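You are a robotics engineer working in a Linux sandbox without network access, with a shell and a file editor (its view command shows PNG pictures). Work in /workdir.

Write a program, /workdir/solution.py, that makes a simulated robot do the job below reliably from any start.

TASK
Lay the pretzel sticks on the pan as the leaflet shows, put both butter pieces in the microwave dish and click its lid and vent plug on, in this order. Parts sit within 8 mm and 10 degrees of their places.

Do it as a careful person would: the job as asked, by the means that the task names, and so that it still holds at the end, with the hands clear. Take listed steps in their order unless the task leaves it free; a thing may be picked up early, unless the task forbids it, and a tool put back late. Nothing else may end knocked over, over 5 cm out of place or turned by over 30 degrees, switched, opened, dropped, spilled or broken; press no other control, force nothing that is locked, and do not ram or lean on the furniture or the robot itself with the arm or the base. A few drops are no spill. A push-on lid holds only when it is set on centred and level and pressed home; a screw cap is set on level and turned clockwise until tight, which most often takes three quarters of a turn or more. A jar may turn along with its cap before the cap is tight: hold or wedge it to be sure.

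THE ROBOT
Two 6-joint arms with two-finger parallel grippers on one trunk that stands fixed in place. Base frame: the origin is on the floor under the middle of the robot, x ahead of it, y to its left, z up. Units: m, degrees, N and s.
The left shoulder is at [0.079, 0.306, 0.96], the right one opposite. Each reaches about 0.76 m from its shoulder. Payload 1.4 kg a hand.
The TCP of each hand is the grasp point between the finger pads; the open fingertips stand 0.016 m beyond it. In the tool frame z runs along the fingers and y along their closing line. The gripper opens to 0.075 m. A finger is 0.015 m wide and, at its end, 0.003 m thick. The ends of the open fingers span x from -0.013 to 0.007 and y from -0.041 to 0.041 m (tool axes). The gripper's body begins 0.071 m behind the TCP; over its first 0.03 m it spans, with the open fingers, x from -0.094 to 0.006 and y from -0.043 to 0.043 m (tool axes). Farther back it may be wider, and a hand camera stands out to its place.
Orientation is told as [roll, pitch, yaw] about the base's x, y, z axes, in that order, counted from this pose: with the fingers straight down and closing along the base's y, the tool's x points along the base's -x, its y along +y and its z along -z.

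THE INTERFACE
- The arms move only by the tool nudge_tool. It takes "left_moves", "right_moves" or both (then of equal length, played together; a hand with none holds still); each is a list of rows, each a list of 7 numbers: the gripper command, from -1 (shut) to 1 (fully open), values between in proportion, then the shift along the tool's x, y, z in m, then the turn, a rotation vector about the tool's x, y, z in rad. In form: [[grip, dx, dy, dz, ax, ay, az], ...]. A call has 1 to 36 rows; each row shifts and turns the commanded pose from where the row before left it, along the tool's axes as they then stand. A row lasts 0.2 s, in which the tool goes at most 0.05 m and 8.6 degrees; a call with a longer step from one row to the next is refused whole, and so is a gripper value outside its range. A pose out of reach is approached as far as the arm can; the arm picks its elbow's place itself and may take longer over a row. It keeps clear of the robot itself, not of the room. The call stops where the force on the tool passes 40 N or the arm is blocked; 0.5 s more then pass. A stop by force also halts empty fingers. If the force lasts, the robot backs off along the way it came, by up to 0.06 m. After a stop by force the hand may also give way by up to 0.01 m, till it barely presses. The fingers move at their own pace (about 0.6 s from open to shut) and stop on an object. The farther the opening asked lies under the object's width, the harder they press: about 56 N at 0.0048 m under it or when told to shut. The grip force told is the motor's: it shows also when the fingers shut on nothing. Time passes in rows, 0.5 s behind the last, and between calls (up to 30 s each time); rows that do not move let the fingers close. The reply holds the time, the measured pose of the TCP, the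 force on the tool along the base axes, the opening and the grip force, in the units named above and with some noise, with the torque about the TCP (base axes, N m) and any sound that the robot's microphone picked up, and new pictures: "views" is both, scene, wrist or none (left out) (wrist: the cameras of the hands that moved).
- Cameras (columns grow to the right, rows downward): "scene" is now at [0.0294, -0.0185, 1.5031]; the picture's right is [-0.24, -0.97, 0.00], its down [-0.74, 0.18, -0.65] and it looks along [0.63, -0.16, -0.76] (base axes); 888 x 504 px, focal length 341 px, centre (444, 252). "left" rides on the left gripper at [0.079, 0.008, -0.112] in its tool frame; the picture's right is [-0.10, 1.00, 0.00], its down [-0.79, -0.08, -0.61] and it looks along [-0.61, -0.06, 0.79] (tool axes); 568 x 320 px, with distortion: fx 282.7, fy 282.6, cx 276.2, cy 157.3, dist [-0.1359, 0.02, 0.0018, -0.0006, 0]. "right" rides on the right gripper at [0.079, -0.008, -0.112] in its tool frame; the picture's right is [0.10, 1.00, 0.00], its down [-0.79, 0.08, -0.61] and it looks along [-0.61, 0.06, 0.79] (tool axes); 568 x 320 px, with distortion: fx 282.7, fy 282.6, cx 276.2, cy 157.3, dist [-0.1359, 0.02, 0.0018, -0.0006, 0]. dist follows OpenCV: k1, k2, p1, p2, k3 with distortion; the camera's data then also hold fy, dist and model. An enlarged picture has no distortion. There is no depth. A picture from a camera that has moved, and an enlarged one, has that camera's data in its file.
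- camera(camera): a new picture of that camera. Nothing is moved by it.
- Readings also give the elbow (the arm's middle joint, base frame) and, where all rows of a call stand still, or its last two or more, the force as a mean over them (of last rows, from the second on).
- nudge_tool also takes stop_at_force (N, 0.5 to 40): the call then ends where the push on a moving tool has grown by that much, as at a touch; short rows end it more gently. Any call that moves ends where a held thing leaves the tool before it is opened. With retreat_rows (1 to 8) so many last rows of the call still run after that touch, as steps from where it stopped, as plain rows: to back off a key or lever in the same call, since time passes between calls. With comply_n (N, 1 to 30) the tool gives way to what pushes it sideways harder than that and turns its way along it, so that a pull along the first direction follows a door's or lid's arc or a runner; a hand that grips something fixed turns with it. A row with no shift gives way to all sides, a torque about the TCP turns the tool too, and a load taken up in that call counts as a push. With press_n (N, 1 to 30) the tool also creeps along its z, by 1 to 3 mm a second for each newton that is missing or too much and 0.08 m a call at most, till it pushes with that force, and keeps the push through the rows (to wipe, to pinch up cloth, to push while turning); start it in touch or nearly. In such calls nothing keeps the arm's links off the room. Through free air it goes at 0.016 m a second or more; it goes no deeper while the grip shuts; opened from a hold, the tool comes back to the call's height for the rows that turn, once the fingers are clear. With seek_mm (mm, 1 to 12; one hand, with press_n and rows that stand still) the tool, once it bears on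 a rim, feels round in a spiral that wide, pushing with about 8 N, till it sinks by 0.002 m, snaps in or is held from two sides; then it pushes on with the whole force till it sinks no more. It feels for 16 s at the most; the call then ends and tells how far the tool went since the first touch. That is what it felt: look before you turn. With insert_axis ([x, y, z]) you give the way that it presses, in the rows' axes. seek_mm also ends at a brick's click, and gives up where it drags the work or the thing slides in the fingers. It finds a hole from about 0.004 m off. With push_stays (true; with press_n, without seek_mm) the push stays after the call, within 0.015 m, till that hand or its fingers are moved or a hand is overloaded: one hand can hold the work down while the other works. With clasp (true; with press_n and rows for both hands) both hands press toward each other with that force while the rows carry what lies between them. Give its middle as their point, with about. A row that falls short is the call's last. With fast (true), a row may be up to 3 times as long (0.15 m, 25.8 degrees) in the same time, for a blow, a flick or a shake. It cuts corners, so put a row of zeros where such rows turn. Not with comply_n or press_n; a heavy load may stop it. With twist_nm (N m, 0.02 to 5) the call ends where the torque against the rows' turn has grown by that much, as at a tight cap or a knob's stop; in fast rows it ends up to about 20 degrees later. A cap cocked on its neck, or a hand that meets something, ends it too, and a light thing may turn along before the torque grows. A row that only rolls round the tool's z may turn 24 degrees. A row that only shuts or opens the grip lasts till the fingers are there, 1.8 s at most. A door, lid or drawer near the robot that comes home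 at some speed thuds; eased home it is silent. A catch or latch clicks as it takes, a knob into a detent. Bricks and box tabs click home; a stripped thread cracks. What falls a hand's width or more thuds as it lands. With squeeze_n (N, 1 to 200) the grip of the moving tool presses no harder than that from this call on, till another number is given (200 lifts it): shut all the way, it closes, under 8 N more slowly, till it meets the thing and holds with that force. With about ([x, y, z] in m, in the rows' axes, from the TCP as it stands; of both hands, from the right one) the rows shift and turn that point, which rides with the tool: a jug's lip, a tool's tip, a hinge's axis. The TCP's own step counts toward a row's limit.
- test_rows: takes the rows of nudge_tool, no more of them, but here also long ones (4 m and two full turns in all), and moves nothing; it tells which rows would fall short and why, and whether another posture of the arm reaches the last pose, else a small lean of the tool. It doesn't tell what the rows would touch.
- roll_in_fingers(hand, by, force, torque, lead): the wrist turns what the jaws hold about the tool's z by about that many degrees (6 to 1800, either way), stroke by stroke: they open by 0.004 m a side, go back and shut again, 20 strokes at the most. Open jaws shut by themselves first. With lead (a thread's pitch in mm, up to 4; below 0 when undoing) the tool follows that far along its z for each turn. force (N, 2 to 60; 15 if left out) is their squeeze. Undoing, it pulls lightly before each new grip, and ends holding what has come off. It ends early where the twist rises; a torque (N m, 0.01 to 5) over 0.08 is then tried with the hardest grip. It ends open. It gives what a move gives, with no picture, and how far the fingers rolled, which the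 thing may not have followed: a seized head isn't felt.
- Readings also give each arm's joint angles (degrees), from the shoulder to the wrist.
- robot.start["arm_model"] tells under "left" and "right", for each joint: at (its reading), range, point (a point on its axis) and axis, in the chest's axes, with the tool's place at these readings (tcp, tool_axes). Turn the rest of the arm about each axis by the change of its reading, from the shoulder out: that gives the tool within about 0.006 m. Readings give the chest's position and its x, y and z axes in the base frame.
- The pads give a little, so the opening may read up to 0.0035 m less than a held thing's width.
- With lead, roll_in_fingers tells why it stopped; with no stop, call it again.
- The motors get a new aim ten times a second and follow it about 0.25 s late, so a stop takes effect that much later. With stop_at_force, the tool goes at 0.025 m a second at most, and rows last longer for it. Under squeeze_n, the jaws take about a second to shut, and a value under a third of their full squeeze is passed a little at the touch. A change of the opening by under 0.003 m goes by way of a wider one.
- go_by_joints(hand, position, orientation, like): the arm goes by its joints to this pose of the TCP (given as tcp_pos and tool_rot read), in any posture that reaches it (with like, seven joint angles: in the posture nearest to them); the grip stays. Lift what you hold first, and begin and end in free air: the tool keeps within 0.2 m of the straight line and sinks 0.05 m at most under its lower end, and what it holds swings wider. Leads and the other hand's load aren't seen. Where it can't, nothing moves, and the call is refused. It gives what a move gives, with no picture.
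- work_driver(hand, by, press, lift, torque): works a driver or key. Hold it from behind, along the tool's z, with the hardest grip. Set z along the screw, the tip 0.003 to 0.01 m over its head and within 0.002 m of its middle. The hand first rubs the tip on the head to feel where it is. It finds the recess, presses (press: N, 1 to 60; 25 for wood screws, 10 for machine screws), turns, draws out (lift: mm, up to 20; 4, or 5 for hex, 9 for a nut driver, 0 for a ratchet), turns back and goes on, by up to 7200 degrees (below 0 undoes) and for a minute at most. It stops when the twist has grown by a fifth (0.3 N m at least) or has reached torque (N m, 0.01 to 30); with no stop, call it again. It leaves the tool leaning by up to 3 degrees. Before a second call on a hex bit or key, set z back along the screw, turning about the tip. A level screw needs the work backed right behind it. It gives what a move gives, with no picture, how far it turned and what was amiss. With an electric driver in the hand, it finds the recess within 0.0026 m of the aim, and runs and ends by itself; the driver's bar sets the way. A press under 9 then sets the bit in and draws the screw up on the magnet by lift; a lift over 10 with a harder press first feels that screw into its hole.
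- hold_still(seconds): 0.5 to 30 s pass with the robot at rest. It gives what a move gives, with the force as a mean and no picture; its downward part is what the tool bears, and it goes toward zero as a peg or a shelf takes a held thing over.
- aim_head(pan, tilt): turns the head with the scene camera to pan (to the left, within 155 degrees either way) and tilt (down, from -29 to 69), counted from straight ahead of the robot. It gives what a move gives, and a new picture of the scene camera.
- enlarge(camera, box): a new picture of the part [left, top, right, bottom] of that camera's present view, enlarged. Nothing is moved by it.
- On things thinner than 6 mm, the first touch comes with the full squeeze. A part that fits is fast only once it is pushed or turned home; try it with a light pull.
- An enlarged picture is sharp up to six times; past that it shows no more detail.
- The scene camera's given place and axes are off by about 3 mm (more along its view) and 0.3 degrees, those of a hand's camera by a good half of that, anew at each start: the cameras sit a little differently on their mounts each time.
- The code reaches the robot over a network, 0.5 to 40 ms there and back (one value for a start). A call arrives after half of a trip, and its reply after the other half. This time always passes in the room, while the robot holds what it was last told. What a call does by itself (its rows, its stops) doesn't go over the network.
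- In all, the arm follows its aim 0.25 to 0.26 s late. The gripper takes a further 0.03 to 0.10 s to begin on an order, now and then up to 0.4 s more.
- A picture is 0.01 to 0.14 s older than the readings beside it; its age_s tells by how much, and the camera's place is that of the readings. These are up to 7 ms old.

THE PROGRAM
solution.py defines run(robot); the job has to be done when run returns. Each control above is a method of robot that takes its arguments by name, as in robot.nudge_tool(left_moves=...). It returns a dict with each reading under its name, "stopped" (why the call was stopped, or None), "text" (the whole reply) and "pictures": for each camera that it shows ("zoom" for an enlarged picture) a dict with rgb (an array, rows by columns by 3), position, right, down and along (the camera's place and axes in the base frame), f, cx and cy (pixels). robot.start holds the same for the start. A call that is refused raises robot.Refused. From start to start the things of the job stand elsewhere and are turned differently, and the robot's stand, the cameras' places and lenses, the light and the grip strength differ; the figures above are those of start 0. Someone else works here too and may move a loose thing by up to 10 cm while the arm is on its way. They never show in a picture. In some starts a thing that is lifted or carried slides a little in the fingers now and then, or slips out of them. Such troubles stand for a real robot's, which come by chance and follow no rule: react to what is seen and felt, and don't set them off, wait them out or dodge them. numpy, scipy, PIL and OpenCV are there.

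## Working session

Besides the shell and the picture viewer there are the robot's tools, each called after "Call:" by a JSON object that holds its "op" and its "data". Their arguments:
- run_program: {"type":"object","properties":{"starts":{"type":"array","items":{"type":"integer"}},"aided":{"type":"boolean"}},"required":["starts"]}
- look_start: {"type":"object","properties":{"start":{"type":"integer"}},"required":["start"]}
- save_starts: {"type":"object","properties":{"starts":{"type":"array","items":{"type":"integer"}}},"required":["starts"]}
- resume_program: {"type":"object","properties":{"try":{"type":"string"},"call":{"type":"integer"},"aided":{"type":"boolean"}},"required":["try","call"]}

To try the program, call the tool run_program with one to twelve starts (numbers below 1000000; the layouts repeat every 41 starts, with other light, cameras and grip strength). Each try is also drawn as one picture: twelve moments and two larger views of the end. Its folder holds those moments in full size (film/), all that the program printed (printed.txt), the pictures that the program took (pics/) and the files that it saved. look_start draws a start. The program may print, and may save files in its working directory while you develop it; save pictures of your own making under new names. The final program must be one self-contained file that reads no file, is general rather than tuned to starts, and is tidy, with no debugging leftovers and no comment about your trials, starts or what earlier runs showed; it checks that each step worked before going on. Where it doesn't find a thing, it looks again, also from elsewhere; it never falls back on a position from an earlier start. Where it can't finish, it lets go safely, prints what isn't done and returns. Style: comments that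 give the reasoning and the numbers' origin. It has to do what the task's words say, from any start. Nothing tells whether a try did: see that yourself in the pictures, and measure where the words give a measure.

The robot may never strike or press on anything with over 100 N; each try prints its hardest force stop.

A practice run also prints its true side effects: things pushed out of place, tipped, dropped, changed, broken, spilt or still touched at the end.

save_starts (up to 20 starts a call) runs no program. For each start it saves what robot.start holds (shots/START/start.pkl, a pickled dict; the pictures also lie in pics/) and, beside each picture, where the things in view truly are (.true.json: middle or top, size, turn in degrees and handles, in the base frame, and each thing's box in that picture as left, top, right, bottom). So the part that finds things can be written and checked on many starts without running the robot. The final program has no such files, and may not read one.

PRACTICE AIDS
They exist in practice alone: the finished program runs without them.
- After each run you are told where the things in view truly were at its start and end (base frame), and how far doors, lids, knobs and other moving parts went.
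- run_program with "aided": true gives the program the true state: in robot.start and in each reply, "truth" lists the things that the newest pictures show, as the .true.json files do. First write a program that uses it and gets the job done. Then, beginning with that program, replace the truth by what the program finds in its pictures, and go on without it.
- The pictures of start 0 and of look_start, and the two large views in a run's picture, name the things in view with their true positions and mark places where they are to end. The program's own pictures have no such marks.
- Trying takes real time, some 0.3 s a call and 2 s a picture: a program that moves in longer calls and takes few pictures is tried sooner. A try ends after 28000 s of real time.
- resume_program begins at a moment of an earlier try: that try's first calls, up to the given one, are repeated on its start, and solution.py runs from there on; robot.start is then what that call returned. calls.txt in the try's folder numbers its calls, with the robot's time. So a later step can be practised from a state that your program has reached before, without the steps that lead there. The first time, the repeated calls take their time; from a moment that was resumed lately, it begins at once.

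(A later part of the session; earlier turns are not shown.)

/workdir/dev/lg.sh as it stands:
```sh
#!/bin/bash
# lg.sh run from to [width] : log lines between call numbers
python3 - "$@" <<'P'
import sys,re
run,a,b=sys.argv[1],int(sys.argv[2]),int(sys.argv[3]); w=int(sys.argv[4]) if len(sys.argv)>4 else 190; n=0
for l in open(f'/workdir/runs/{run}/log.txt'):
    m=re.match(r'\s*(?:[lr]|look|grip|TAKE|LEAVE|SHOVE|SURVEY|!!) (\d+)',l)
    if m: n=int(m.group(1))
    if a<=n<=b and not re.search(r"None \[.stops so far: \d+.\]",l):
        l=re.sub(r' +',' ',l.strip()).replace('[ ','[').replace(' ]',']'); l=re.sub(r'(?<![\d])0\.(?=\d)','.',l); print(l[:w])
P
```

```bash
cd /workdir; cat src/20_shapes.py
```

```text
# ---------------------------------------------------------------------------------------------
# The things.  Their sizes are measured on the parts, in enlarged pictures.
# ---------------------------------------------------------------------------------------------

TABLE = 0.725                       # height of the table top
STICK_RADIUS = 0.0115               # a stick's axis lies this far above what it rests on
FLUTE_PITCH = 0.041
PAN_FLOOR = 0.004
BUTTER_HALF = 0.016                 # half the side of the square cross-section
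DISH_FLOOR, DISH_RIM = 0.004, 0.046
DIVIDER = 0.030                     # from the dish's middle, along its x axis
LID_TOP, LID_PLATE = 0.010, 0.003   # the plate's top face over the lid's foot; its thickness
KNOB_RADIUS, KNOB_TOP = 0.016, 0.015
HEAD_RADIUS, HEAD_HALF = 0.011, 0.0065
STEM_RADIUS, STEM_LENGTH = 0.005, 0.010

# How an edge shows: where the thing's own colour ends, as any step, as a step down or up in
# brightness going outward, or as a thin bright line.
OUTLINE, CREASE, BRIGHT, DARK, LINE = range(5)


def edge_rows(points, along, outward, look):
    """Edge points as rows: place (3), direction (3), outward direction (3), look."""
    columns = [np.broadcast_to(part, np.shape(points)) for part in (points, along, outward)]
    return np.hstack(columns + [np.full((len(points), 1), look)])


def straight(a, b, outward, look, step=0.004):
    a, b = np.array(a, float), np.array(b, float)
    count = max(2, int(norm(b - a) / step))
    return edge_rows(a + np.outer((np.arange(count) + 0.5) / count, b - a), unit(b - a), outward, look)


def rectangle(half_x, half_y, z, corner, look, step=0.005):
    """A level rectangle without its corners, which are rounded."""
    x, y = half_x - corner, half_y - corner
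    return np.vstack([side for s in (-1, 1) for side in (
        straight((-x, s * half_y, z), (x, s * half_y, z), (0, s, 0), look, step),
        straight((s * half_x, -y, z), (s * half_x, y, z), (s, 0, 0), look, step * 0.6))])


def circle(radius, z, look, count=40):
    angles = np.arange(count) * 2 * math.pi / count
    outward = np.c_[np.cos(angles), np.sin(angles), np.zeros(count)]
    return edge_rows(radius * outward + z * UP, np.cross(UP, outward), outward, look)


def box_edges(box, eye, step=0.004, creases=True):
    """An edge is outline if one of its two faces is turned to the eye, a crease if both are."""
    eye, axes, rows = box.local(eye), np.eye(3), []
    for i, j, k in ((0, 1, 2), (1, 2, 0), (2, 0, 1)):
        for a, b in itertools.product((-1, 1), repeat=2):
            facing = int(a * eye[i] > box.half[i]) + int(b * eye[j] > box.half[j])
            if facing == 1 or (facing == 2 and creases):
                outward = a * axes[i] + b * axes[j]
                middle, reach = box.pose[:3, 3] + outward * box.half, 0.92 * axes[k] * box.half
                rows.append(straight(middle - reach, middle + reach, outward,
                                     OUTLINE if facing == 1 else CREASE, step))
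    return np.vstack(rows)


def cylinder_edges(radius, low, high, chamfer, eye):
    """Outline of a chamfered cylinder about z: in each direction across the view, its farthest point."""
    view = unit(eye - (low + high) / 2 * UP)
    across = unit(np.cross(view, UP + 1e-6))
    angles = (np.arange(48) + 0.5) * math.pi / 24
    outward = np.outer(np.cos(angles), across) + np.outer(np.sin(angles), np.cross(view, across))
    outward += view * radius / norm(eye)            # the rays that graze it fan out from the eye
    end = np.abs(outward[:, 2]) > norm(outward[:, :2], axis=1)
    z = np.where(outward[:, 2] > 0, high - chamfer * ~end, low + chamfer * ~end)
    points = unit(outward * (1, 1, 0)) * (radius - chamfer * end)[:, None] + np.outer(z, UP)
    sides = [straight(s * radius * across + (low + chamfer) * UP, s * radius * across + (high - chamfer) * UP,
                      s * across, CREASE, 0.0018) for s in (-1, 1)]
    return np.vstack([edge_rows(points, np.cross(view, outward), outward, CREASE)] + sides)


def walls(half_x, half_y, thickness, height):
    return [wall for s in (-1, 1) for wall in (
        Box.between((-half_x, s * half_y, 0), (half_x, s * (half_y - thickness), height)),
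        Box.between((s * half_x, -half_y, 0), (s * (half_x - thickness), half_y, height)))]


class Thing:
    """A thing with its estimated pose; x runs along its long side.

    colour: (log R/G, log G/B) with the pan's grey as zero; tint: how far that varies over it.
    face: its top as a rounded rectangle: half length, half width, corner radius, z.
    foot: how far its origin lies above what it rests on.
    period: the turn about z after which it looks and serves the same.
    roughness: how far a fitted pose may be off because the edge model is not exact, in
    mm across the view, mm along the view and degrees.  softness: by what share its width may be off.
    least_quality: of a fit that shows it to be there.  chance: how well its edges match where it isn't.
    """
    name, count, solids = "", 1, ()
    colour, tint = (0.0, 0.0), 0.06
    foot, period = 0.0, math.pi
    roughness, softness, least_quality, chance = (0.15, 0.3, 0.12), 0.0, 0.3, 0.1

    def __init__(self, pose):
        self.pose = pose            # in the base frame, or in the tool frame while held
        self.holder = None

    @property
    def place(self):
        return self.pose if self.holder is None else self.holder.pose @ self.pose

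    @property
    def centre(self):
        return self.place[:3, 3]

    def boxes(self):
        place = self.place
        return [solid.at(place) for solid in self.solids]

    def edges(self, eye):
        return box_edges(self.solids[0], eye)

    def off(self, pose):
        """How far it is from that pose: (distance, angle)."""
        local = inv(pose) @ self.place
        yaw = (yaw_of(local) + self.period / 2) % self.period - self.period / 2
        return norm(local[:3, 3]), math.hypot(yaw, tilt_of(local))

    def shows_as(self, find, view):
        """Whether its ends show where those of the find do, within the head camera's error."""
        reach = self.face[0] - self.face[2]
        own, other = (view.slide(apply(thing.pose, [(-reach, 0, self.face[3]), (reach, 0, self.face[3])]), TABLE)
                      for thing in (self, find))
        return min(norm(own - ends, axis=1).mean() for ends in (other, other[::-1])) < 0.007


class Pan(Thing):
    name, tint, face = "pan", 0.09, (0.154, 0.093, 0.016, 0.0174)
    ridges = (np.arange(8) - 3.5) * FLUTE_PITCH
    flutes = [flat(x + FLUTE_PITCH / 2, 0, PAN_FLOOR + STICK_RADIUS, math.pi / 2) for x in ridges[:-1]]
    solids = ([Box.between((-0.15, -0.088, 0), (0.15, 0.088, PAN_FLOOR))] + walls(0.1525, 0.091, 0.006, 0.018)
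              + [Box.between((x - 0.0025, -0.085, 0), (x + 0.0025, 0.085, 0.013)) for x in ridges])
    lines = np.vstack([rectangle(0.1542, 0.0928, 0.0174, 0.02, OUTLINE, 0.006)] + [
        straight((x + s * 0.0022, -0.07, 0.0132), (x + s * 0.0022, 0.07, 0.0132), (s, 0, 0), BRIGHT, 0.012)
        for x in ridges[1:-1] for s in (-1, 1)])

    def edges(self, eye):
        return self.lines


class Dish(Thing):
    name, colour, tint = "dish", (0.09, 0.13), 0.09
    face, roughness = (0.1023, 0.0353, 0.007, DISH_RIM), (0.25, 0.6, 0.25)
    solids = [Box.between((-0.103, -0.036, 0), (0.103, 0.036, DISH_FLOOR))] + walls(0.103, 0.036, 0.002, DISH_RIM)
    rim = rectangle(0.1023, 0.0353, DISH_RIM - 0.0004, 0.008, LINE, 0.004)

    def edges(self, eye):
        foot = rectangle(0.1025, 0.0355, 0.001, 0.008, OUTLINE)
        foot = foot[((eye - foot[:, :3]) * foot[:, 6:9]).sum(1) > 0]
        return np.vstack([self.rim, foot])


class DoughBoard(Thing):
    name, colour, tint = "dough board", (0.11, 0.17), 0.13
    face, roughness = (0.1675, 0.09, 0.003, 0.014), (0.6, 1.5, 0.4)
    solids = [Box.between((-0.1675, -0.09, 0), (0.1675, 0.09, 0.014))]

    def edges(self, eye):
        return rectangle(0.167, 0.0895, 0.0135, 0.008, BRIGHT, 0.007)


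class ButterBoard(Thing):
    name, colour = "butter board", (0.02, 0.03)
    face, roughness = (0.1175, 0.029, 0.001, 0.006), (0.4, 1.0, 0.4)
    solids = [Box.between((-0.1175, -0.029, 0), (0.1175, 0.029, 0.006))]

    def edges(self, eye):
        return box_edges(self.solids[0], eye, 0.005, creases=False)


class Part(Thing):
    """A thing to be picked up.

    spots: where the leaflets show it, as poses on the pan, dish or lid.
    sole: points on its underside.  width: between the fingers.  weight: N.
    squeeze: the limit on the fingers' force, N.
    grip_zone: the fingers' lowest corner goes down to the first z; the part ends at the second.
    pitches: of the hand; pitching it outward adds reach, until the camera meets the table at 40 degrees.
    offsets: how far from the middle, along x, it may be gripped.
    aspects: turns of the part after which it can be gripped alike, though it doesn't serve alike.
    leans: by what angles about x the fingers may be off square to it as they take it or let go.
    swings: by what angles it may pivot between the pads.
    sink: how far under its place it is aimed, so that the hand feels whether it gets down.
    play: by how much the aim is shifted if it doesn't.
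    """
    pitches, offsets, aspects = np.arange(-30, 41, 5) * DEG, (0.0,), ((0, 0, 0),)
    leans, swings, weight, sink, play = (0.0,), (0.0,), 0.0, 0.0, 0.0015

    @property
    def shown_width(self):
        """Between the fingers, dough and butter get narrower all along."""
        return min(self.width, self.holder.gap + 0.0002) if self.holder else self.width

    @property
    def pivot(self):
        """Where on its x axis the pads hold it."""
        return apply(inv(self.pose), PAD)[0]

    def swung(self, angle):
        """Its pose in the tool frame after pivoting by that angle."""
        point = frame(apply(self.pose, (self.pivot, 0, sum(self.grip_zone) / 2)))
        return point @ frame(rotation=turn((0, angle, 0))) @ inv(point) @ self.pose

    @property
    def hang(self):
        """How far its end may sink if it pivots: little if it is balanced, else nearly by its length."""
        angle = min(max(self.swings), np.interp(abs(self.pivot), (0.004, 0.015), (20 * DEG, 60 * DEG)))
        return (self.face[0] + abs(self.pivot)) * math.sin(angle)


def sole(half_x, half_y, z):
    return Box(frame((0, 0, z)), (half_x, half_y, 0)).grid(0.002)


class Stick(Part):
    """A rope of dough, 27 mm wide and 23 mm high, with a shallow spiral groove."""
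    face, foot = (0.0725, 0.0135, 0.013, 0.0), STICK_RADIUS
    roughness, softness, least_quality = (0.7, 4.0, 2.0), 0.1, 0.19
    solids, sole = [Box(frame(), (0.060, 0, 0), 0.0125)], sole(0.062, 0.002, -STICK_RADIUS)
    # The dough springs back from 7 N and dents under more; the fingers pass their limit by up to 4 N.
    width, squeeze, weight, grip_zone = 0.0265, 3, 0.5, (-0.007, 0.007)
    offsets, leans, swings = np.arange(-3, 4) * 0.015, np.arange(-3, 4) * 8 * DEG, np.arange(-7, 8) * 12 * DEG

    def edges(self, eye):
        # Scaled by its semi-axes, it is a capsule of radius 1.
        scale = np.array([0.0135, self.shown_width / 2, 0.0112])
        eye = eye / scale
        across = unit(np.cross(eye, (1, 0, 0)))
        angles, rows = np.linspace(-1.3, 1.3, 11), []
        for s in (-1, 1):
            end = np.array([s * 0.059, 0, 0]) / scale
            rows.append(straight(s * across - end, s * across + end, s * across, OUTLINE, 0.32))
            view = unit(eye - end)
            outward = np.outer(np.cos(angles), s * np.cross(across, view)) + np.outer(np.sin(angles), across)
            rows.append(edge_rows(end + outward, np.cross(view, outward), outward, OUTLINE))
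        return np.vstack(rows) * np.r_[np.tile(scale, 3), 1]

    def off(self, pose):
        local = inv(pose) @ self.place
        return norm(local[:3, 3]), math.acos(min(1, abs(local[0, 0])))


class SaltedStick(Stick):
    name, count, colour, spots = "salted stick", 4, (0.09, 0.19), Pan.flutes[0::2]


class RyeStick(Stick):
    name, count, colour, spots = "rye stick", 3, (0.19, 0.29), Pan.flutes[1::2]


class Butter(Part):
    colour, tint = (0.09, 0.38), 0.08
    foot, roughness, softness, least_quality = BUTTER_HALF, (0.45, 1.2, 0.6), 0.04, 0.25
    # It dents at 16 N; a limit under 8 N also makes the fingers meet it slowly.
    width, squeeze, grip_zone = 2 * BUTTER_HALF, 7.8, (-0.002, BUTTER_HALF)
    leans, swings, sink, play = np.arange(-2, 3) * 3 * DEG, np.arange(-3, 4) * 10 * DEG, 0.002, 0.002

    def edges(self, eye):
        return box_edges(Box(frame(), (self.face[0], self.shown_width / 2, BUTTER_HALF)), eye)


class WholeButter(Butter):
    name, weight, face = "whole butter stick", 1.1, (0.06, BUTTER_HALF, 0.001, BUTTER_HALF)
    solids, sole = [Box(frame(), (0.06, BUTTER_HALF, BUTTER_HALF))], sole(0.059, 0.015, -BUTTER_HALF)
    offsets = np.arange(-2, 3) * 0.015
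    spots = [flat(-0.036, 0, DISH_FLOOR + BUTTER_HALF)]


class HalfButter(Butter):
    name, weight, face = "half butter stick", 0.55, (0.03, BUTTER_HALF, 0.001, BUTTER_HALF)
    solids, sole = [Box(frame(), (0.03, BUTTER_HALF, BUTTER_HALF))], sole(0.029, 0.015, -BUTTER_HALF)
    offsets = np.arange(-1, 2) * 0.015
    spots = [flat(0.066, 0, DISH_FLOOR + BUTTER_HALF)]


class Lid(Part):
    """The origin is the middle of the plate's top face, under the knob."""
    name, colour, tint = "lid", (-0.6, -0.36), 0.25
    face, foot, sole = (0.106, 0.039, 0.001, 0.0), LID_TOP, sole(0.106, 0.039, -LID_TOP)
    plate = Box.between((-0.106, -0.039, -LID_PLATE), (0.106, 0.039, 0))
    solids = [plate, Box.between((-0.098, -0.031, -LID_TOP), (0.098, 0.031, 0)),
              Box.between((-0.0125, -0.0125, 0), (0.0125, 0.0125, KNOB_TOP))]
    width, squeeze, weight, grip_zone = 2 * KNOB_RADIUS, 40, 0.5, (0.0025, KNOB_TOP)
    aspects = np.outer(np.arange(12) * 15 * DEG, UP)    # the knob is round
    pitches, offsets = np.r_[Part.pitches, 43 * DEG], (0.0, -0.005)     # it lies farthest of all
    spots = [flat(0, 0, DISH_RIM + LID_PLATE)]

    def edges(self, eye):
        return np.vstack([box_edges(Lid.plate, eye, creases=False), circle(0.0055, KNOB_TOP, DARK, 24)])


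class ClosedDish(Thing):
    """The dish once its lid has clicked on: the two move as one, and it is the lid that shows."""
    name, colour, tint, face, edges, foot = "closed dish", Lid.colour, Lid.tint, Lid.face, Lid.edges, DISH_RIM + LID_PLATE
    solids = Lid.solids + [Box.between((-0.103, -0.036, -foot), (0.103, 0.036, 0))]


class Plug(Part):
    """The origin is the middle of the head; the stem points along -z."""
    name, colour, tint = "vent plug", (0.02, 0.05), 0.07
    face, foot, period = (0.012, 0.012, 0.012, 0.001), HEAD_HALF + STEM_LENGTH, 15 * DEG
    roughness, least_quality, chance = (0.15, 1.5, 2.0), 0.5, 0.42
    solids = [Box(frame(), (0.004, 0.004, 0), HEAD_HALF),
              Box(frame((0, 0, -HEAD_HALF - STEM_LENGTH / 2)), (0, 0, 0), STEM_RADIUS)]
    sole = sole(0.002, 0.002, -foot)
    width, squeeze, grip_zone, play = 2 * HEAD_RADIUS, 30, (-0.0045, HEAD_HALF), 0.001
    # One that has fallen over is stood up by pitching the hand between taking and leaving it.
    pitches, aspects = np.arange(-45, 66, 5) * DEG, ((0, 0, 0), (math.pi, 0, 0))
    swings = np.arange(-8, 10) * 20 * DEG
    spots = [flat(0, 0, KNOB_TOP + HEAD_HALF + 0.0015)]

    def edges(self, eye):
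        """Its white sides take on the colour of what is near, so any step counts as an edge."""
        def hidden(rows, radius, low, high):
            points = rows[:, None, :3] + np.arange(0.001, 0.03, 0.001)[:, None] * unit(eye - rows[:, :3])[:, None]
            return ((norm(points[..., :2], axis=2) < radius + 0.0005) & (points[..., 2] > low) & (points[..., 2] < high)).any(1)

        head, stem = (HEAD_RADIUS, -HEAD_HALF, HEAD_HALF), (STEM_RADIUS, -self.foot, -HEAD_HALF)
        rim = circle(HEAD_RADIUS - 0.0006, math.copysign(HEAD_HALF - 0.0006, eye[2]), CREASE)
        upper = np.vstack([cylinder_edges(*head, 0.0012, eye), rim[rim[:, 6:9] @ unit(eye) > 0.3]])
        lower = cylinder_edges(*stem, 0.0012, eye)
        return np.vstack([upper[~hidden(upper, *stem)], lower[~hidden(lower, *head)]])

    def off(self, pose):
        local = inv(pose) @ self.place
        return norm(local[:3, 3]), tilt_of(local)

    def stances(self, view, ground):
        """The poses in which it could show where it does: on its stem, on its head, on both, or on its side."""
        return [flat(*view.slide(self.centre, ground + height), yaw) @ frame(rotation=turn((0, tilt * DEG, 0)))
                for tilt, height, turns in ((0, self.foot, 1), (180, HEAD_HALF, 1), (64, 0.0125, 8), (90, HEAD_RADIUS, 8))
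                for yaw in np.arange(turns) * 2 * math.pi / turns]


# A finger is a wedge.  From the tip back, in the tool frame: z, x of its slanted edge, thickness.
# Its straight edge, on the camera's side, runs at FINGER_BACK.
FINGER = np.array([(16, -7, 4.0), (10, -11.5, 5.2), (2, -17.5, 6.5), (-8, -24, 8.4), (-18, -30, 11.8),
                   (-30, -37, 17.0), (-45, -55, 22.5), (-60, -88, 25.0)]) * MM
FINGER_BACK = 0.005
TIP = FINGER[0, 0]
PAD = (-0.003, 0, 0.009)            # the middle of the part of a pad that does the holding


class Fingers(Thing):
    """The fingers as their own camera sees them; that tells how the camera sits on its mount."""
    roughness = (0.15, 0.5, 1.0)

    def edges(self, eye):
        rows = []
        for s in (-1, 1):
            face = s * self.holder.gap / 2
            inner = [(FINGER_BACK - MM, face, TIP)] + [(x, face, z) for z, x, _ in FINGER[:5]]
            outer = [(FINGER_BACK, face + s * thickness, z) for z, _, thickness in FINGER[:5]]
            for line, outward in ((inner, (-1, -s, 1)), (outer, (0, s, 0))):
                rows += [straight(a, b, outward, DARK, 0.0015) for a, b in zip(line, line[1:])]
        return np.vstack(rows)


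def furniture(corner):
    """The fixed obstacles, placed from the table's front left corner; the tall ones are a little oversize."""
    spans = [((0.0, 0.0, 0.6), (0.8, -2.0, TABLE)),             # the table
             ((0.035, -0.620, TABLE), (0.081, -0.666, 0.738)),  # the plug's rest, which is fixed to it
             ((0.332, -0.337, 1.018), (0.9, -2.0, 1.12)),       # the shelf that overhangs it
             ((0.040, -0.980, TABLE), (0.31, -1.6, 0.775)),     # the rack to the right, with its slats
             ((0.205, -0.980, TABLE), (0.29, -1.6, 0.860)),     # its gabled boards: shoulders
             ((0.205, -1.020, TABLE), (0.29, -1.6, 0.950))]     # and peaks
    return [Box.between(low, high).at(flat(*corner, 0)) for low, high in spans]


def ground_under(points, supports):
    """Height of the topmost solid at each point's x and y."""
    heights, middle = np.full(len(points), TABLE), points.mean(0)
    for box in supports:
        if box.distance(middle) < 0.13:
            inside = box.distance(np.c_[points[:, :2], np.full(len(points), box.pose[2, 3])]) <= 0
            heights[inside] = np.maximum(heights[inside], box.top)
    return heights


def resting(kind, x, y, yaw, supports):
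    """The pose in which a part comes to rest there: its sole on the lowest plane that clears the ground."""
    ground = ground_under(apply(flat(x, y, TABLE, yaw), kind.sole), supports)
    height, rise_x, rise_y = ground.max(), 0, 0
    if np.ptp(ground) > 0 and kind is not Plug:
        corners = np.array([(1, *corner, level) for level in np.unique(ground)
                            for corner in cv2.convexHull(np.float32(kind.sole[ground == level, :2]))[:, 0]])
        sideways = 0 if issubclass(kind, Stick) else 0.7
        height, rise_x, rise_y = linprog([1, 0, 0], A_ub=-corners[:, :3], b_ub=-corners[:, 3],
                                         bounds=[(0, 2), (-0.7, 0.7), (-sideways, sideways)]).x
    return flat(x, y, height + kind.foot, yaw) @ frame(rotation=turn(np.arctan((rise_y, -rise_x, 0))))
```

```bash
cd /workdir; ls runs/020_start69 | grep -v jpg; grep -n -E "SHOVE|TAKE|SETBACK|!!" runs/020_start69/log.txt | grep -v "stops so far" | cut -c1-200 | head -50
```

```text
calls.txt
film
film.png
log.txt
pics
printed.txt
rec.pkl
solution.py
29:TAKE 32 salted stick (0.382 0.151 0.736 y84 t0) right cost 8.5 grasp (-0.005 0.000 0.010 p25 y0 r0) to pan (-0.123 0.000 0.015 y90 t0) t=164
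31:SETBACK the salted stick is not where it was expected
35:TAKE 38 salted stick (0.442 0.552 0.751 y12 t0) left cost 10.3 grasp (-0.006 0.000 0.008 p40 y0 r0) to pan (-0.123 0.000 0.015 y90 t0) t=232
63:TAKE 63 salted stick (0.377 0.366 0.736 y72 t0) left cost 8.2 grasp (-0.005 0.000 0.010 p25 y0 r0) to pan (-0.041 0.000 0.015 y90 t0) t=327
90:TAKE 87 salted stick (0.382 0.151 0.736 y84 t0) left cost 7.8 grasp (-0.005 0.000 0.010 p15 y0 r0) to pan (0.041 0.000 0.015 y90 t0) t=417
120:SHOVE 114 salted stick (0.618 0.505 0.737 y87 t0) left cost 22.7 (0.586 0.507 0.757 p30 y-3 r-0) by [20. -1.  0.]
136:TAKE 131 salted stick (0.627 0.504 0.736 y89 t0) left cost 20.9 grasp (-0.006 0.000 0.009 p30 y0 r0) to pan (0.123 0.000 0.015 y90 t0) t=656
139:SETBACK from near, the grip planned for the salted stick looks poor
142:TAKE 137 salted stick (0.624 0.504 0.737 y88 t1) left cost 26.7 grasp (-0.006 0.000 0.009 p35 y0 r0) to pan (0.123 0.000 0.015 y90 t0) t=740
171:TAKE 163 rye stick (0.510 0.445 0.751 y-0 t0) left cost 8.8 grasp (-0.006 0.000 0.009 p30 y0 r0) to pan (-0.082 0.000 0.015 y90 t0) t=839
199:TAKE 188 rye stick (0.516 0.292 0.751 y8 t0) left cost 7.8 grasp (-0.005 0.000 0.010 p20 y0 r0) to pan (0.000 0.000 0.015 y90 t0) t=919
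227:TAKE 213 rye stick (0.548 0.355 0.751 y5 t3) left cost 8.2 grasp (-0.005 0.000 0.010 p15 y0 r0) to pan (0.082 0.000 0.015 y90 t0) t=985
258:TAKE 241 whole butter stick (0.376 -0.292 0.747 y107 t2) right cost 0.1 grasp (-0.005 0.000 0.015 p15 y0 r0) to dish (-0.036 0.000 0.020 y0 t0) t=1060
287:TAKE 267 half butter stick (0.401 -0.169 0.747 y38 t1) right cost 0.2 grasp (-0.005 0.000 0.015 p15 y0 r0) to dish (0.066 0.000 0.020 y0 t0) t=1139
315:TAKE 293 lid (0.591 -0.281 0.735 y88 t1) right cost 0.3 grasp (-0.000 -0.006 0.019 p25 y90 r0) to dish (0.000 0.000 0.049 y0 t0) t=1259
337:   !! 312 None ['heard: snap']
346:TAKE 320 vent plug (0.328 0.018 0.741 y-1 t0) right cost 0.2 grasp (-0.004 0.000 0.012 p15 y0 r0) to closed dish (0.000 0.000 0.023 y0 t0) t=1365
378:   !! 348 None ['heard: snap']
```

```bash
cd /workdir; dev/lg.sh 020_start69 30 162 150 | grep -v "^look" | grep -v berth; tail -5 runs/020_start69/printed.txt; grep TRUTH runs/020_start69/log.txt; python3 dev/grips.py 020_start69 2>&1 | tail -15
```

```text
SURVEY 32 15
TAKE 32 salted stick (.382 .151 .736 y84 t0) right cost 8.5 grasp (-.005 .000 .010 p25 y0 r0) to pan (-.123 .000 .015 y90 t0) t=164
r 33 n21 (.377 .106 .791 p25 y84 r-0) miss [1.7 -.6 1.9 .3 -0. -0.] F [-3.2 -3.8 .4] gap 75.0
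SETBACK the salted stick is not where it was expected
r 36 n21 (.200 -.500 .980 p10 y-25 r0) miss [1.2 -1.2 -2.3 .2 .4 .2] F [-.8 1.6 -2.] gap 75.0
SURVEY 38 15 salted stick (.382 .151 .737 y84 t0) s.33
TAKE 38 salted stick (.442 .552 .751 y12 t0) left cost 10.3 grasp (-.006 .000 .008 p40 y0 r0) to pan (-.123 .000 .015 y90 t0) t=232
l 39 n8 (.396 .543 .804 p40 y12 r-0) miss [-1.8 .5 -.1 -.3 .2 .1] F [-1.6 -1.9 1.8] gap 75.0
l 41 n3 (.436 .550 .785 p39 y12 r-1) miss [-.3 -1.1 -.3 -.4 0. -0.] F [-2.6 -1.9 1.4] gap 44.0
l 43 n1 (.436 .550 .782 p39 y12 r-1) miss [.4 .2 .3 0. -.1 -0.] F [.2 1.2 1.4] gap 44.0
l 44 n4 (.436 .550 .759 p39 y12 r-1) miss [.3 .5 .6 0. -0. -.1] F [-.3 0. 1.2] gap 44.0
grip 45 (0,) {'squeeze_n': 3} gap 22.0 5.0
l 46 n3 (.436 .550 .784 p39 y12 r-1) miss [-.8 -.3 -1.5 -.3 .2 0.] F [-.3 0. -2.9] gap 22.0
LEAVE 47 salted stick pan (-.123 .000 .015 y90 t0) pivot 2
l 48 n32 (.511 -.089 .800 p40 y2 r-0) miss [-.5 1.3 .1 -.8 .3 -0.] F [-1.2 1.1 -.1] gap 22.0
l 50 n4 (.511 -.089 .771 p40 y2 r-0) miss [-1.9 1.9 -1.5 .2 .2 .1] F [-1.9 2.1 .6] gap 22.0
l 52 n1 (.511 -.089 .768 p40 y2 r-0) miss [-2.4 3.1 -6.8 .6 .6 .1] F [-4.5 5.1 -.2] gap 22.0
l 53 n2 (.511 -.089 .768 p40 y2 r-0) miss [.8 -.3 .5 -.3 -.3 .1] F [4.2 -5. -1.] gap 22.0
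l 54 n4 (.511 -.089 .755 p40 y2 r-0) miss [-1.5 2.3 -1.3 .3 .3 .1] F [-3. 3.9 .5] gap 22.0
l 55 n1 (.511 -.089 .755 p40 y2 r-0) miss [-.8 1.5 -2. .2 .2 .1] F [-3.3 4.4 0.] gap 22.0
l 56 n1 (.511 -.089 .755 p40 y2 r-0) miss [-.8 1.5 -2.1 .2 .2 .1] F [-2.8 3.8 .5] gap 22.0
grip 57 (.0315,) {} gap 31.0 .0
l 58 n5 (.513 -.089 .798 p40 y2 r0) miss [-1. .9 -3.6 .2 .2 -0.] F [.4 -.7 -1.8] gap 31.0
left at [-.9 1.1 .2]
l 61 n21 (.200 .500 .980 p10 y25 r0) miss [-1.3 .6 -1.4 -.6 .4 .1] F [-.8 -2.7 -2.2] gap 31.0
SURVEY 63 15
TAKE 63 salted stick (.377 .366 .736 y72 t0) left cost 8.2 grasp (-.005 .000 .010 p25 y0 r0) to pan (-.041 .000 .015 y90 t0) t=327
l 64 n10 (.363 .322 .791 p25 y72 r-0) miss [-1.9 3.7 -.2 -0. .9 -0.] F [0. -.6 .2] gap 75.0
l 66 n3 (.375 .361 .772 p25 y72 r-0) miss [-.5 -.8 .4 .1 .8 -.3] F [-1.4 0. 1.5] gap 53.9
l 68 n2 (.375 .361 .769 p25 y72 r-0) miss [3.9 .8 2.3 -.1 -.3 .1] F [.2 -1. 2.] gap 45.1
l 69 n2 (.375 .361 .769 p25 y72 r-0) miss [2.1 1.6 1. .3 -.4 .2] F [1.9 .7 -1.2] gap 45.1
l 70 n1 (.375 .361 .769 p25 y72 r-0) miss [-1.3 0. -.7 .1 .1 0.] F [1.5 .3 -.1] gap 45.1
l 71 n4 (.375 .361 .746 p25 y72 r-0) miss [-.2 .1 -.2 0. .3 .1] F [-.8 .3 1.5] gap 45.1
grip 72 (0,) {'squeeze_n': 3} gap 21.6 5.9
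l 73 n3 (.374 .360 .771 p25 y72 r0) miss [-1.7 -.2 -1.7 -.1 .5 0.] F [0. 1.4 -2.7] gap 21.6
LEAVE 74 salted stick pan (-.041 .000 .015 y90 t0) pivot 1
l 75 n22 (.509 -.007 .802 p25 y2 r-0) miss [.4 -.2 1.8 -.1 -.3 .3] F [-.4 -.9 .8] gap 21.6
l 77 n4 (.509 -.007 .773 p25 y2 r-0) miss [-1. -.6 1. -.2 -0. 0.] F [-2.2 2.6 1.1] gap 21.6
l 79 n1 (.509 -.007 .770 p25 y2 r-0) miss [-.3 -.4 -.9 .2 -.1 -0.] F [-.6 1.1 -.4] gap 21.6
l 80 n4 (.509 -.007 .757 p25 y2 r-0) miss [-.9 -.4 .6 .1 .2 -0.] F [-.7 0. 2.] gap 21.6
grip 81 (.0315,) {} gap 31.5 .1
l 82 n5 (.509 -.007 .798 p25 y2 r0) miss [-1.7 1.2 -3. .3 .4 -0.] F [-4.8 3.7 -1.4] gap 31.5
left at [-.8 2.5 .2]
l 85 n19 (.200 .500 .980 p10 y25 r0) miss [.8 3. 1.5 .2 .2 -.3] F [-.2 -2.7 -1.3] gap 31.5
SURVEY 87 15
TAKE 87 salted stick (.382 .151 .736 y84 t0) left cost 7.8 grasp (-.005 .000 .010 p15 y0 r0) to pan (.041 .000 .015 y90 t0) t=417
l 88 n19 (.386 .195 .791 p15 y-96 r0) miss [-.1 1.9 1. .1 .2 .3] F [-2.7 1.5 1.8] gap 75.0
l 90 n4 (.382 .156 .772 p15 y-96 r0) miss [1.1 -0. .9 -.1 -.2 .2] F [.2 -.9 -.9] gap 58.3
l 92 n1 (.382 .156 .769 p15 y-96 r-0) miss [1.2 -.9 1.7 -.1 -.5 .1] F [.3 -.3 .5] gap 44.2
l 93 n1 (.382 .156 .769 p15 y-96 r-0) miss [-.1 -.5 .6 0. -.1 .1] F [-1.8 .6 1.8] gap 44.2
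l 94 n4 (.382 .156 .746 p15 y-96 r-0) miss [.5 -.5 -.2 0. -.1 -0.] F [.1 -.9 .8] gap 44.2
grip 95 (0,) {'squeeze_n': 3} gap 20.2 9.1
l 96 n3 (.382 .155 .772 p15 y-96 r0) miss [-2.2 .9 -1.6 .2 .3 0.] F [.1 -.8 -3.1] gap 17.6
LEAVE 97 salted stick pan (.041 .000 .015 y90 t0) pivot 1
l 98 n25 (.509 .074 .801 p15 y2 r-0) miss [-1.9 1.2 -3.3 -.1 .4 .2] F [-5.7 3.4 -.9] gap 17.6
l 100 n3 (.509 .074 .772 p15 y2 r-0) miss [-1.7 .8 -1. 0. 0. 0.] F [.3 .2 .7] gap 17.6
l 102 n1 (.509 .074 .769 p15 y2 r-0) miss [-2. .7 -.8 .1 .3 .1] F [-3.6 1.7 .3] gap 17.6
l 103 n1 (.509 .074 .769 p15 y2 r-0) miss [-.7 .2 -1.9 .1 .2 0.] F [-5.5 2.1 0.] gap 17.6
l 104 n1 (.509 .074 .769 p15 y2 r-0) miss [.7 -.6 .1 -.1 -0. .1] F [.3 .3 -1.9] gap 17.6
l 105 n4 (.509 .074 .756 p15 y2 r-0) miss [-.5 .4 -2. .2 .3 -.2] F [-3.8 2.1 -.1] gap 17.6
l 106 n1 (.509 .074 .756 p15 y2 r-0) miss [-.2 .2 -2.2 .1 .2 .4] F [.4 .8 -1.4] gap 17.6
l 107 n1 (.509 .074 .756 p15 y2 r-0) miss [-.1 -.2 -1.3 -.1 -.1 0.] F [4.8 -1.7 -3.2] gap 17.6
grip 108 (.0315,) {} gap 31.5 .1
l 109 n5 (.510 .075 .797 p15 y2 r-0) miss [1.3 -.7 .9 -.1 -.4 -.1] F [1.3 0. -1.7] gap 31.5
left at [-1.2 4.1 -.8]
l 112 n17 (.200 .500 .980 p10 y25 r0) miss [1.9 1.8 2.8 .3 -0. -.2] F [-.8 -1.4 -.7] gap 31.5
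SURVEY 114 15
SHOVE 114 salted stick (.618 .505 .737 y87 t0) left cost 22.7 (.586 .507 .757 p30 y-3 r-0) by [20. -1. 0.]
l 115 n13 (.568 .507 .802 p30 y-3 r0) miss [1.8 2.7 1.5 .1 -.2 .1] F [4.4 2.4 .4] gap 74.6
l 117 n2 (.587 .507 .783 p30 y-2 r-0) miss [.4 -.6 .5 .2 0. -0.] F [.9 .2 .5] gap 49.5
l 119 n1 (.587 .507 .780 p30 y-2 r-0) miss [2.4 -.1 3.9 0. -.4 0.] F [-.1 -.9 1.4] gap 50.6
l 120 n2 (.587 .507 .780 p30 y-2 r-0) miss [2.3 .1 3.6 .1 -.3 0.] F [-3.6 -1.8 1.5] gap 50.6
l 121 n1 (.587 .507 .780 p30 y-2 r-0) miss [2.2 .1 3.6 .1 -.3 0.] F [-1.3 -.6 1.1] gap 50.6
l 122 n5 (.587 .507 .757 p30 y-2 r-0) miss [1.8 -.2 2.1 .2 -.5 0.] F [-.2 -.5 .8] gap 50.6
l 123 n1 (.587 .507 .757 p30 y-2 r-0) miss [1.3 .2 .1 -.1 .1 0.] F [-3.7 -2. 1.] gap 50.6
l 124 n2 (.597 .506 .757 p30 y-2 r-0) miss [-1.6 3.5 1. -.1 .1 .1] F [-6.5 -3.4 1.1] gap 50.6
l 125 n3 (.607 .506 .757 p30 y-2 r-0) miss [2.1 2.9 4.3 .3 -.5 -.1] F [-3.9 -1.5 1.1] gap 50.6
l 126 n6 (.605 .508 .807 p30 y-2 r0) miss [1.1 -1.4 -6.9 -0. .1 -.2] F [2.7 1.4 -1.9] gap 50.6
l 129 n14 (.200 .500 .980 p10 y25 r0) miss [2.6 -.1 1.7 .8 -.8 -.2] F [.8 1.1 -.7] gap 50.6
SURVEY 131 15
TAKE 131 salted stick (.627 .504 .736 y89 t0) left cost 20.9 grasp (-.006 .000 .009 p30 y0 r0) to pan (.123 .000 .015 y90 t0) t=656
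l 132 n15 (.630 .458 .793 p29 y98 r-18) miss [1.4 2.9 1.6 -.4 -.1 0.] F [5.9 .9 .8] gap 74.6
SETBACK from near, the grip planned for the salted stick looks poor
l 135 n15 (.200 .500 .980 p10 y25 r0) miss [-2. .2 -.5 .5 .1 0.] F [2.2 .9 .2] gap 74.6
SURVEY 137 15
TAKE 137 salted stick (.624 .504 .737 y88 t1) left cost 26.7 grasp (-.006 .000 .009 p35 y0 r0) to pan (.123 .000 .015 y90 t0) t=740
l 138 n15 (.628 .459 .797 p33 y99 r-19) miss [1.2 3.3 3.9 -.2 -.5 -.1] F [-.5 -.1 1.5] gap 74.6
l 140 n4 (.614 .499 .778 p33 y99 r-19) miss [3.5 -4.3 3. .2 -.6 -.4] F [-7.9 -.7 .7] gap 52.6
l 142 n2 (.615 .499 .775 p33 y99 r-19) miss [-.5 -.5 1.3 -.1 -0. .1] F [5.1 1.8 -.6] gap 31.7
l 143 n5 (.622 .498 .753 p33 y99 r-19) miss [1.3 1.3 2.1 -0. -.3 .1] F [-5.5 -1. 2.1] gap 33.4
l 144 n1 (.622 .498 .753 p33 y99 r-19) miss [2.1 1. 2.3 .2 -.4 -.1] F [1.6 1. -.5] gap 33.4
l 145 n1 (.622 .498 .753 p33 y99 r-19) miss [.3 .3 1. -.2 -.2 .3] F [-.6 1. .8] gap 33.4
grip 146 (0,) {'squeeze_n': 3} gap 21.1 4.2
l 147 n3 (.613 .499 .779 p33 y99 r-19) miss [-1.8 -1.8 -6. -.1 .6 -.1] F [5.3 1.1 -2.] gap 21.3
LEAVE 148 salted stick pan (.123 .000 .015 y90 t0) pivot 1
l 149 n27 (.506 .156 .803 p35 y1 r-0) miss [-1. 2.9 -.1 -.1 0. .4] F [-1.1 .7 1.3] gap 21.3
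l 151 n4 (.507 .156 .774 p35 y2 r-0) miss [-1.4 .9 -.7 -.1 .2 -0.] F [-.2 0. 1.2] gap 21.3
l 153 n1 (.507 .156 .771 p35 y2 r-0) miss [-2.3 .7 -.8 -0. .4 -.1] F [-.6 .3 1.1] gap 21.3
l 154 n1 (.507 .156 .771 p35 y2 r-0) miss [-.7 .4 -1.5 -.1 -0. -0.] F [-.9 .4 .5] gap 21.3
l 155 n4 (.507 .156 .758 p35 y2 r-0) miss [-1. .7 .9 .2 .4 0.] F [-2.7 2.6 1.3] gap 21.3
l 156 n1 (.507 .156 .758 p35 y2 r-0) miss [.9 -.1 1.3 0. -.2 0.] F [.4 .3 .9] gap 21.3
grip 157 (.0315,) {} gap 31.2 .1
l 158 n5 (.507 .156 .799 p35 y2 r-0) miss [-2.3 .9 -1.6 .1 .2 -0.] F [-1.8 .6 -2.9] gap 31.2
left at [-0. 4.5 -1.2]
l 161 n15 (.200 .500 .980 p10 y25 r0) miss [1.4 -1.2 -1.7 -.2 .4 -.1] F [-.8 -2.7 -1.5] gap 31.2
Setback: the salted stick is not where it was expected
Setback: from near, the grip planned for the salted stick looks poor
All done.
TRUTH sa[122 -3 7 y0 t0] ry[-81 -0 7 y0 t0] sa[-126 1 7 y-1 t0] ry[82 -3 7 y-1 t0] sa[40 -2 7 y-1 t0] ry[-1 -2 7 y-1 t0] sa[-41 -1 7 y-1 t1] wh[-36 1 -3 y0 t0] ha[65 -1 -3 y0 t0] mi[0 0 30 y0 t0] ve[0 0 45 y-11 t0]
020_start69
  45 sa -0.006 p40 22.0/5 (4 -7 t1) (5 -8 t0) (5 -8 t1)
  72 sa -0.005 p25 21.6/6 (5 -8 t1) (5 -9 t0) (5 -9 t0)
  95 sa -0.005 p15 20.2/9 17.6/7 (3 -10 t0) (3 -10 t1) (3 -10 t1)
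  146 sa -0.006 p35 21.1/4 21.3/5 (4 -18 t0) (3 -18 t15) (3 -17 t15)
  170 ry -0.006 p30 23.5/3 (1 -7 t0) (3 -8 t1) (3 -7 t0)
  198 ry -0.005 p20 23.5/3 (3 -9 t0) (3 -9 t0) (3 -9 t0)
  223 ry -0.005 p15 21.6/6 (2 -9 t0) (2 -10 t4) (2 -9 t4)
  248 wh -0.005 p15 30.1/8 (7 -13 t0) (7 -13 t0) (7 -13 t0)
  274 ha -0.005 p15 30.1/7 29.9/8 30.1/7 (7 -14 t1) (2 -16 t1) (2 -15 t1)
  299 li -0.000 p25 30.8/39 (1 -17 t0) (2 -17 t1) (2 -17 t0)
  330 ve -0.004 p15 20.7/26 (3 -18 t1) (1 -20 t1) (1 -19 t1) (1 -20 t3)
```

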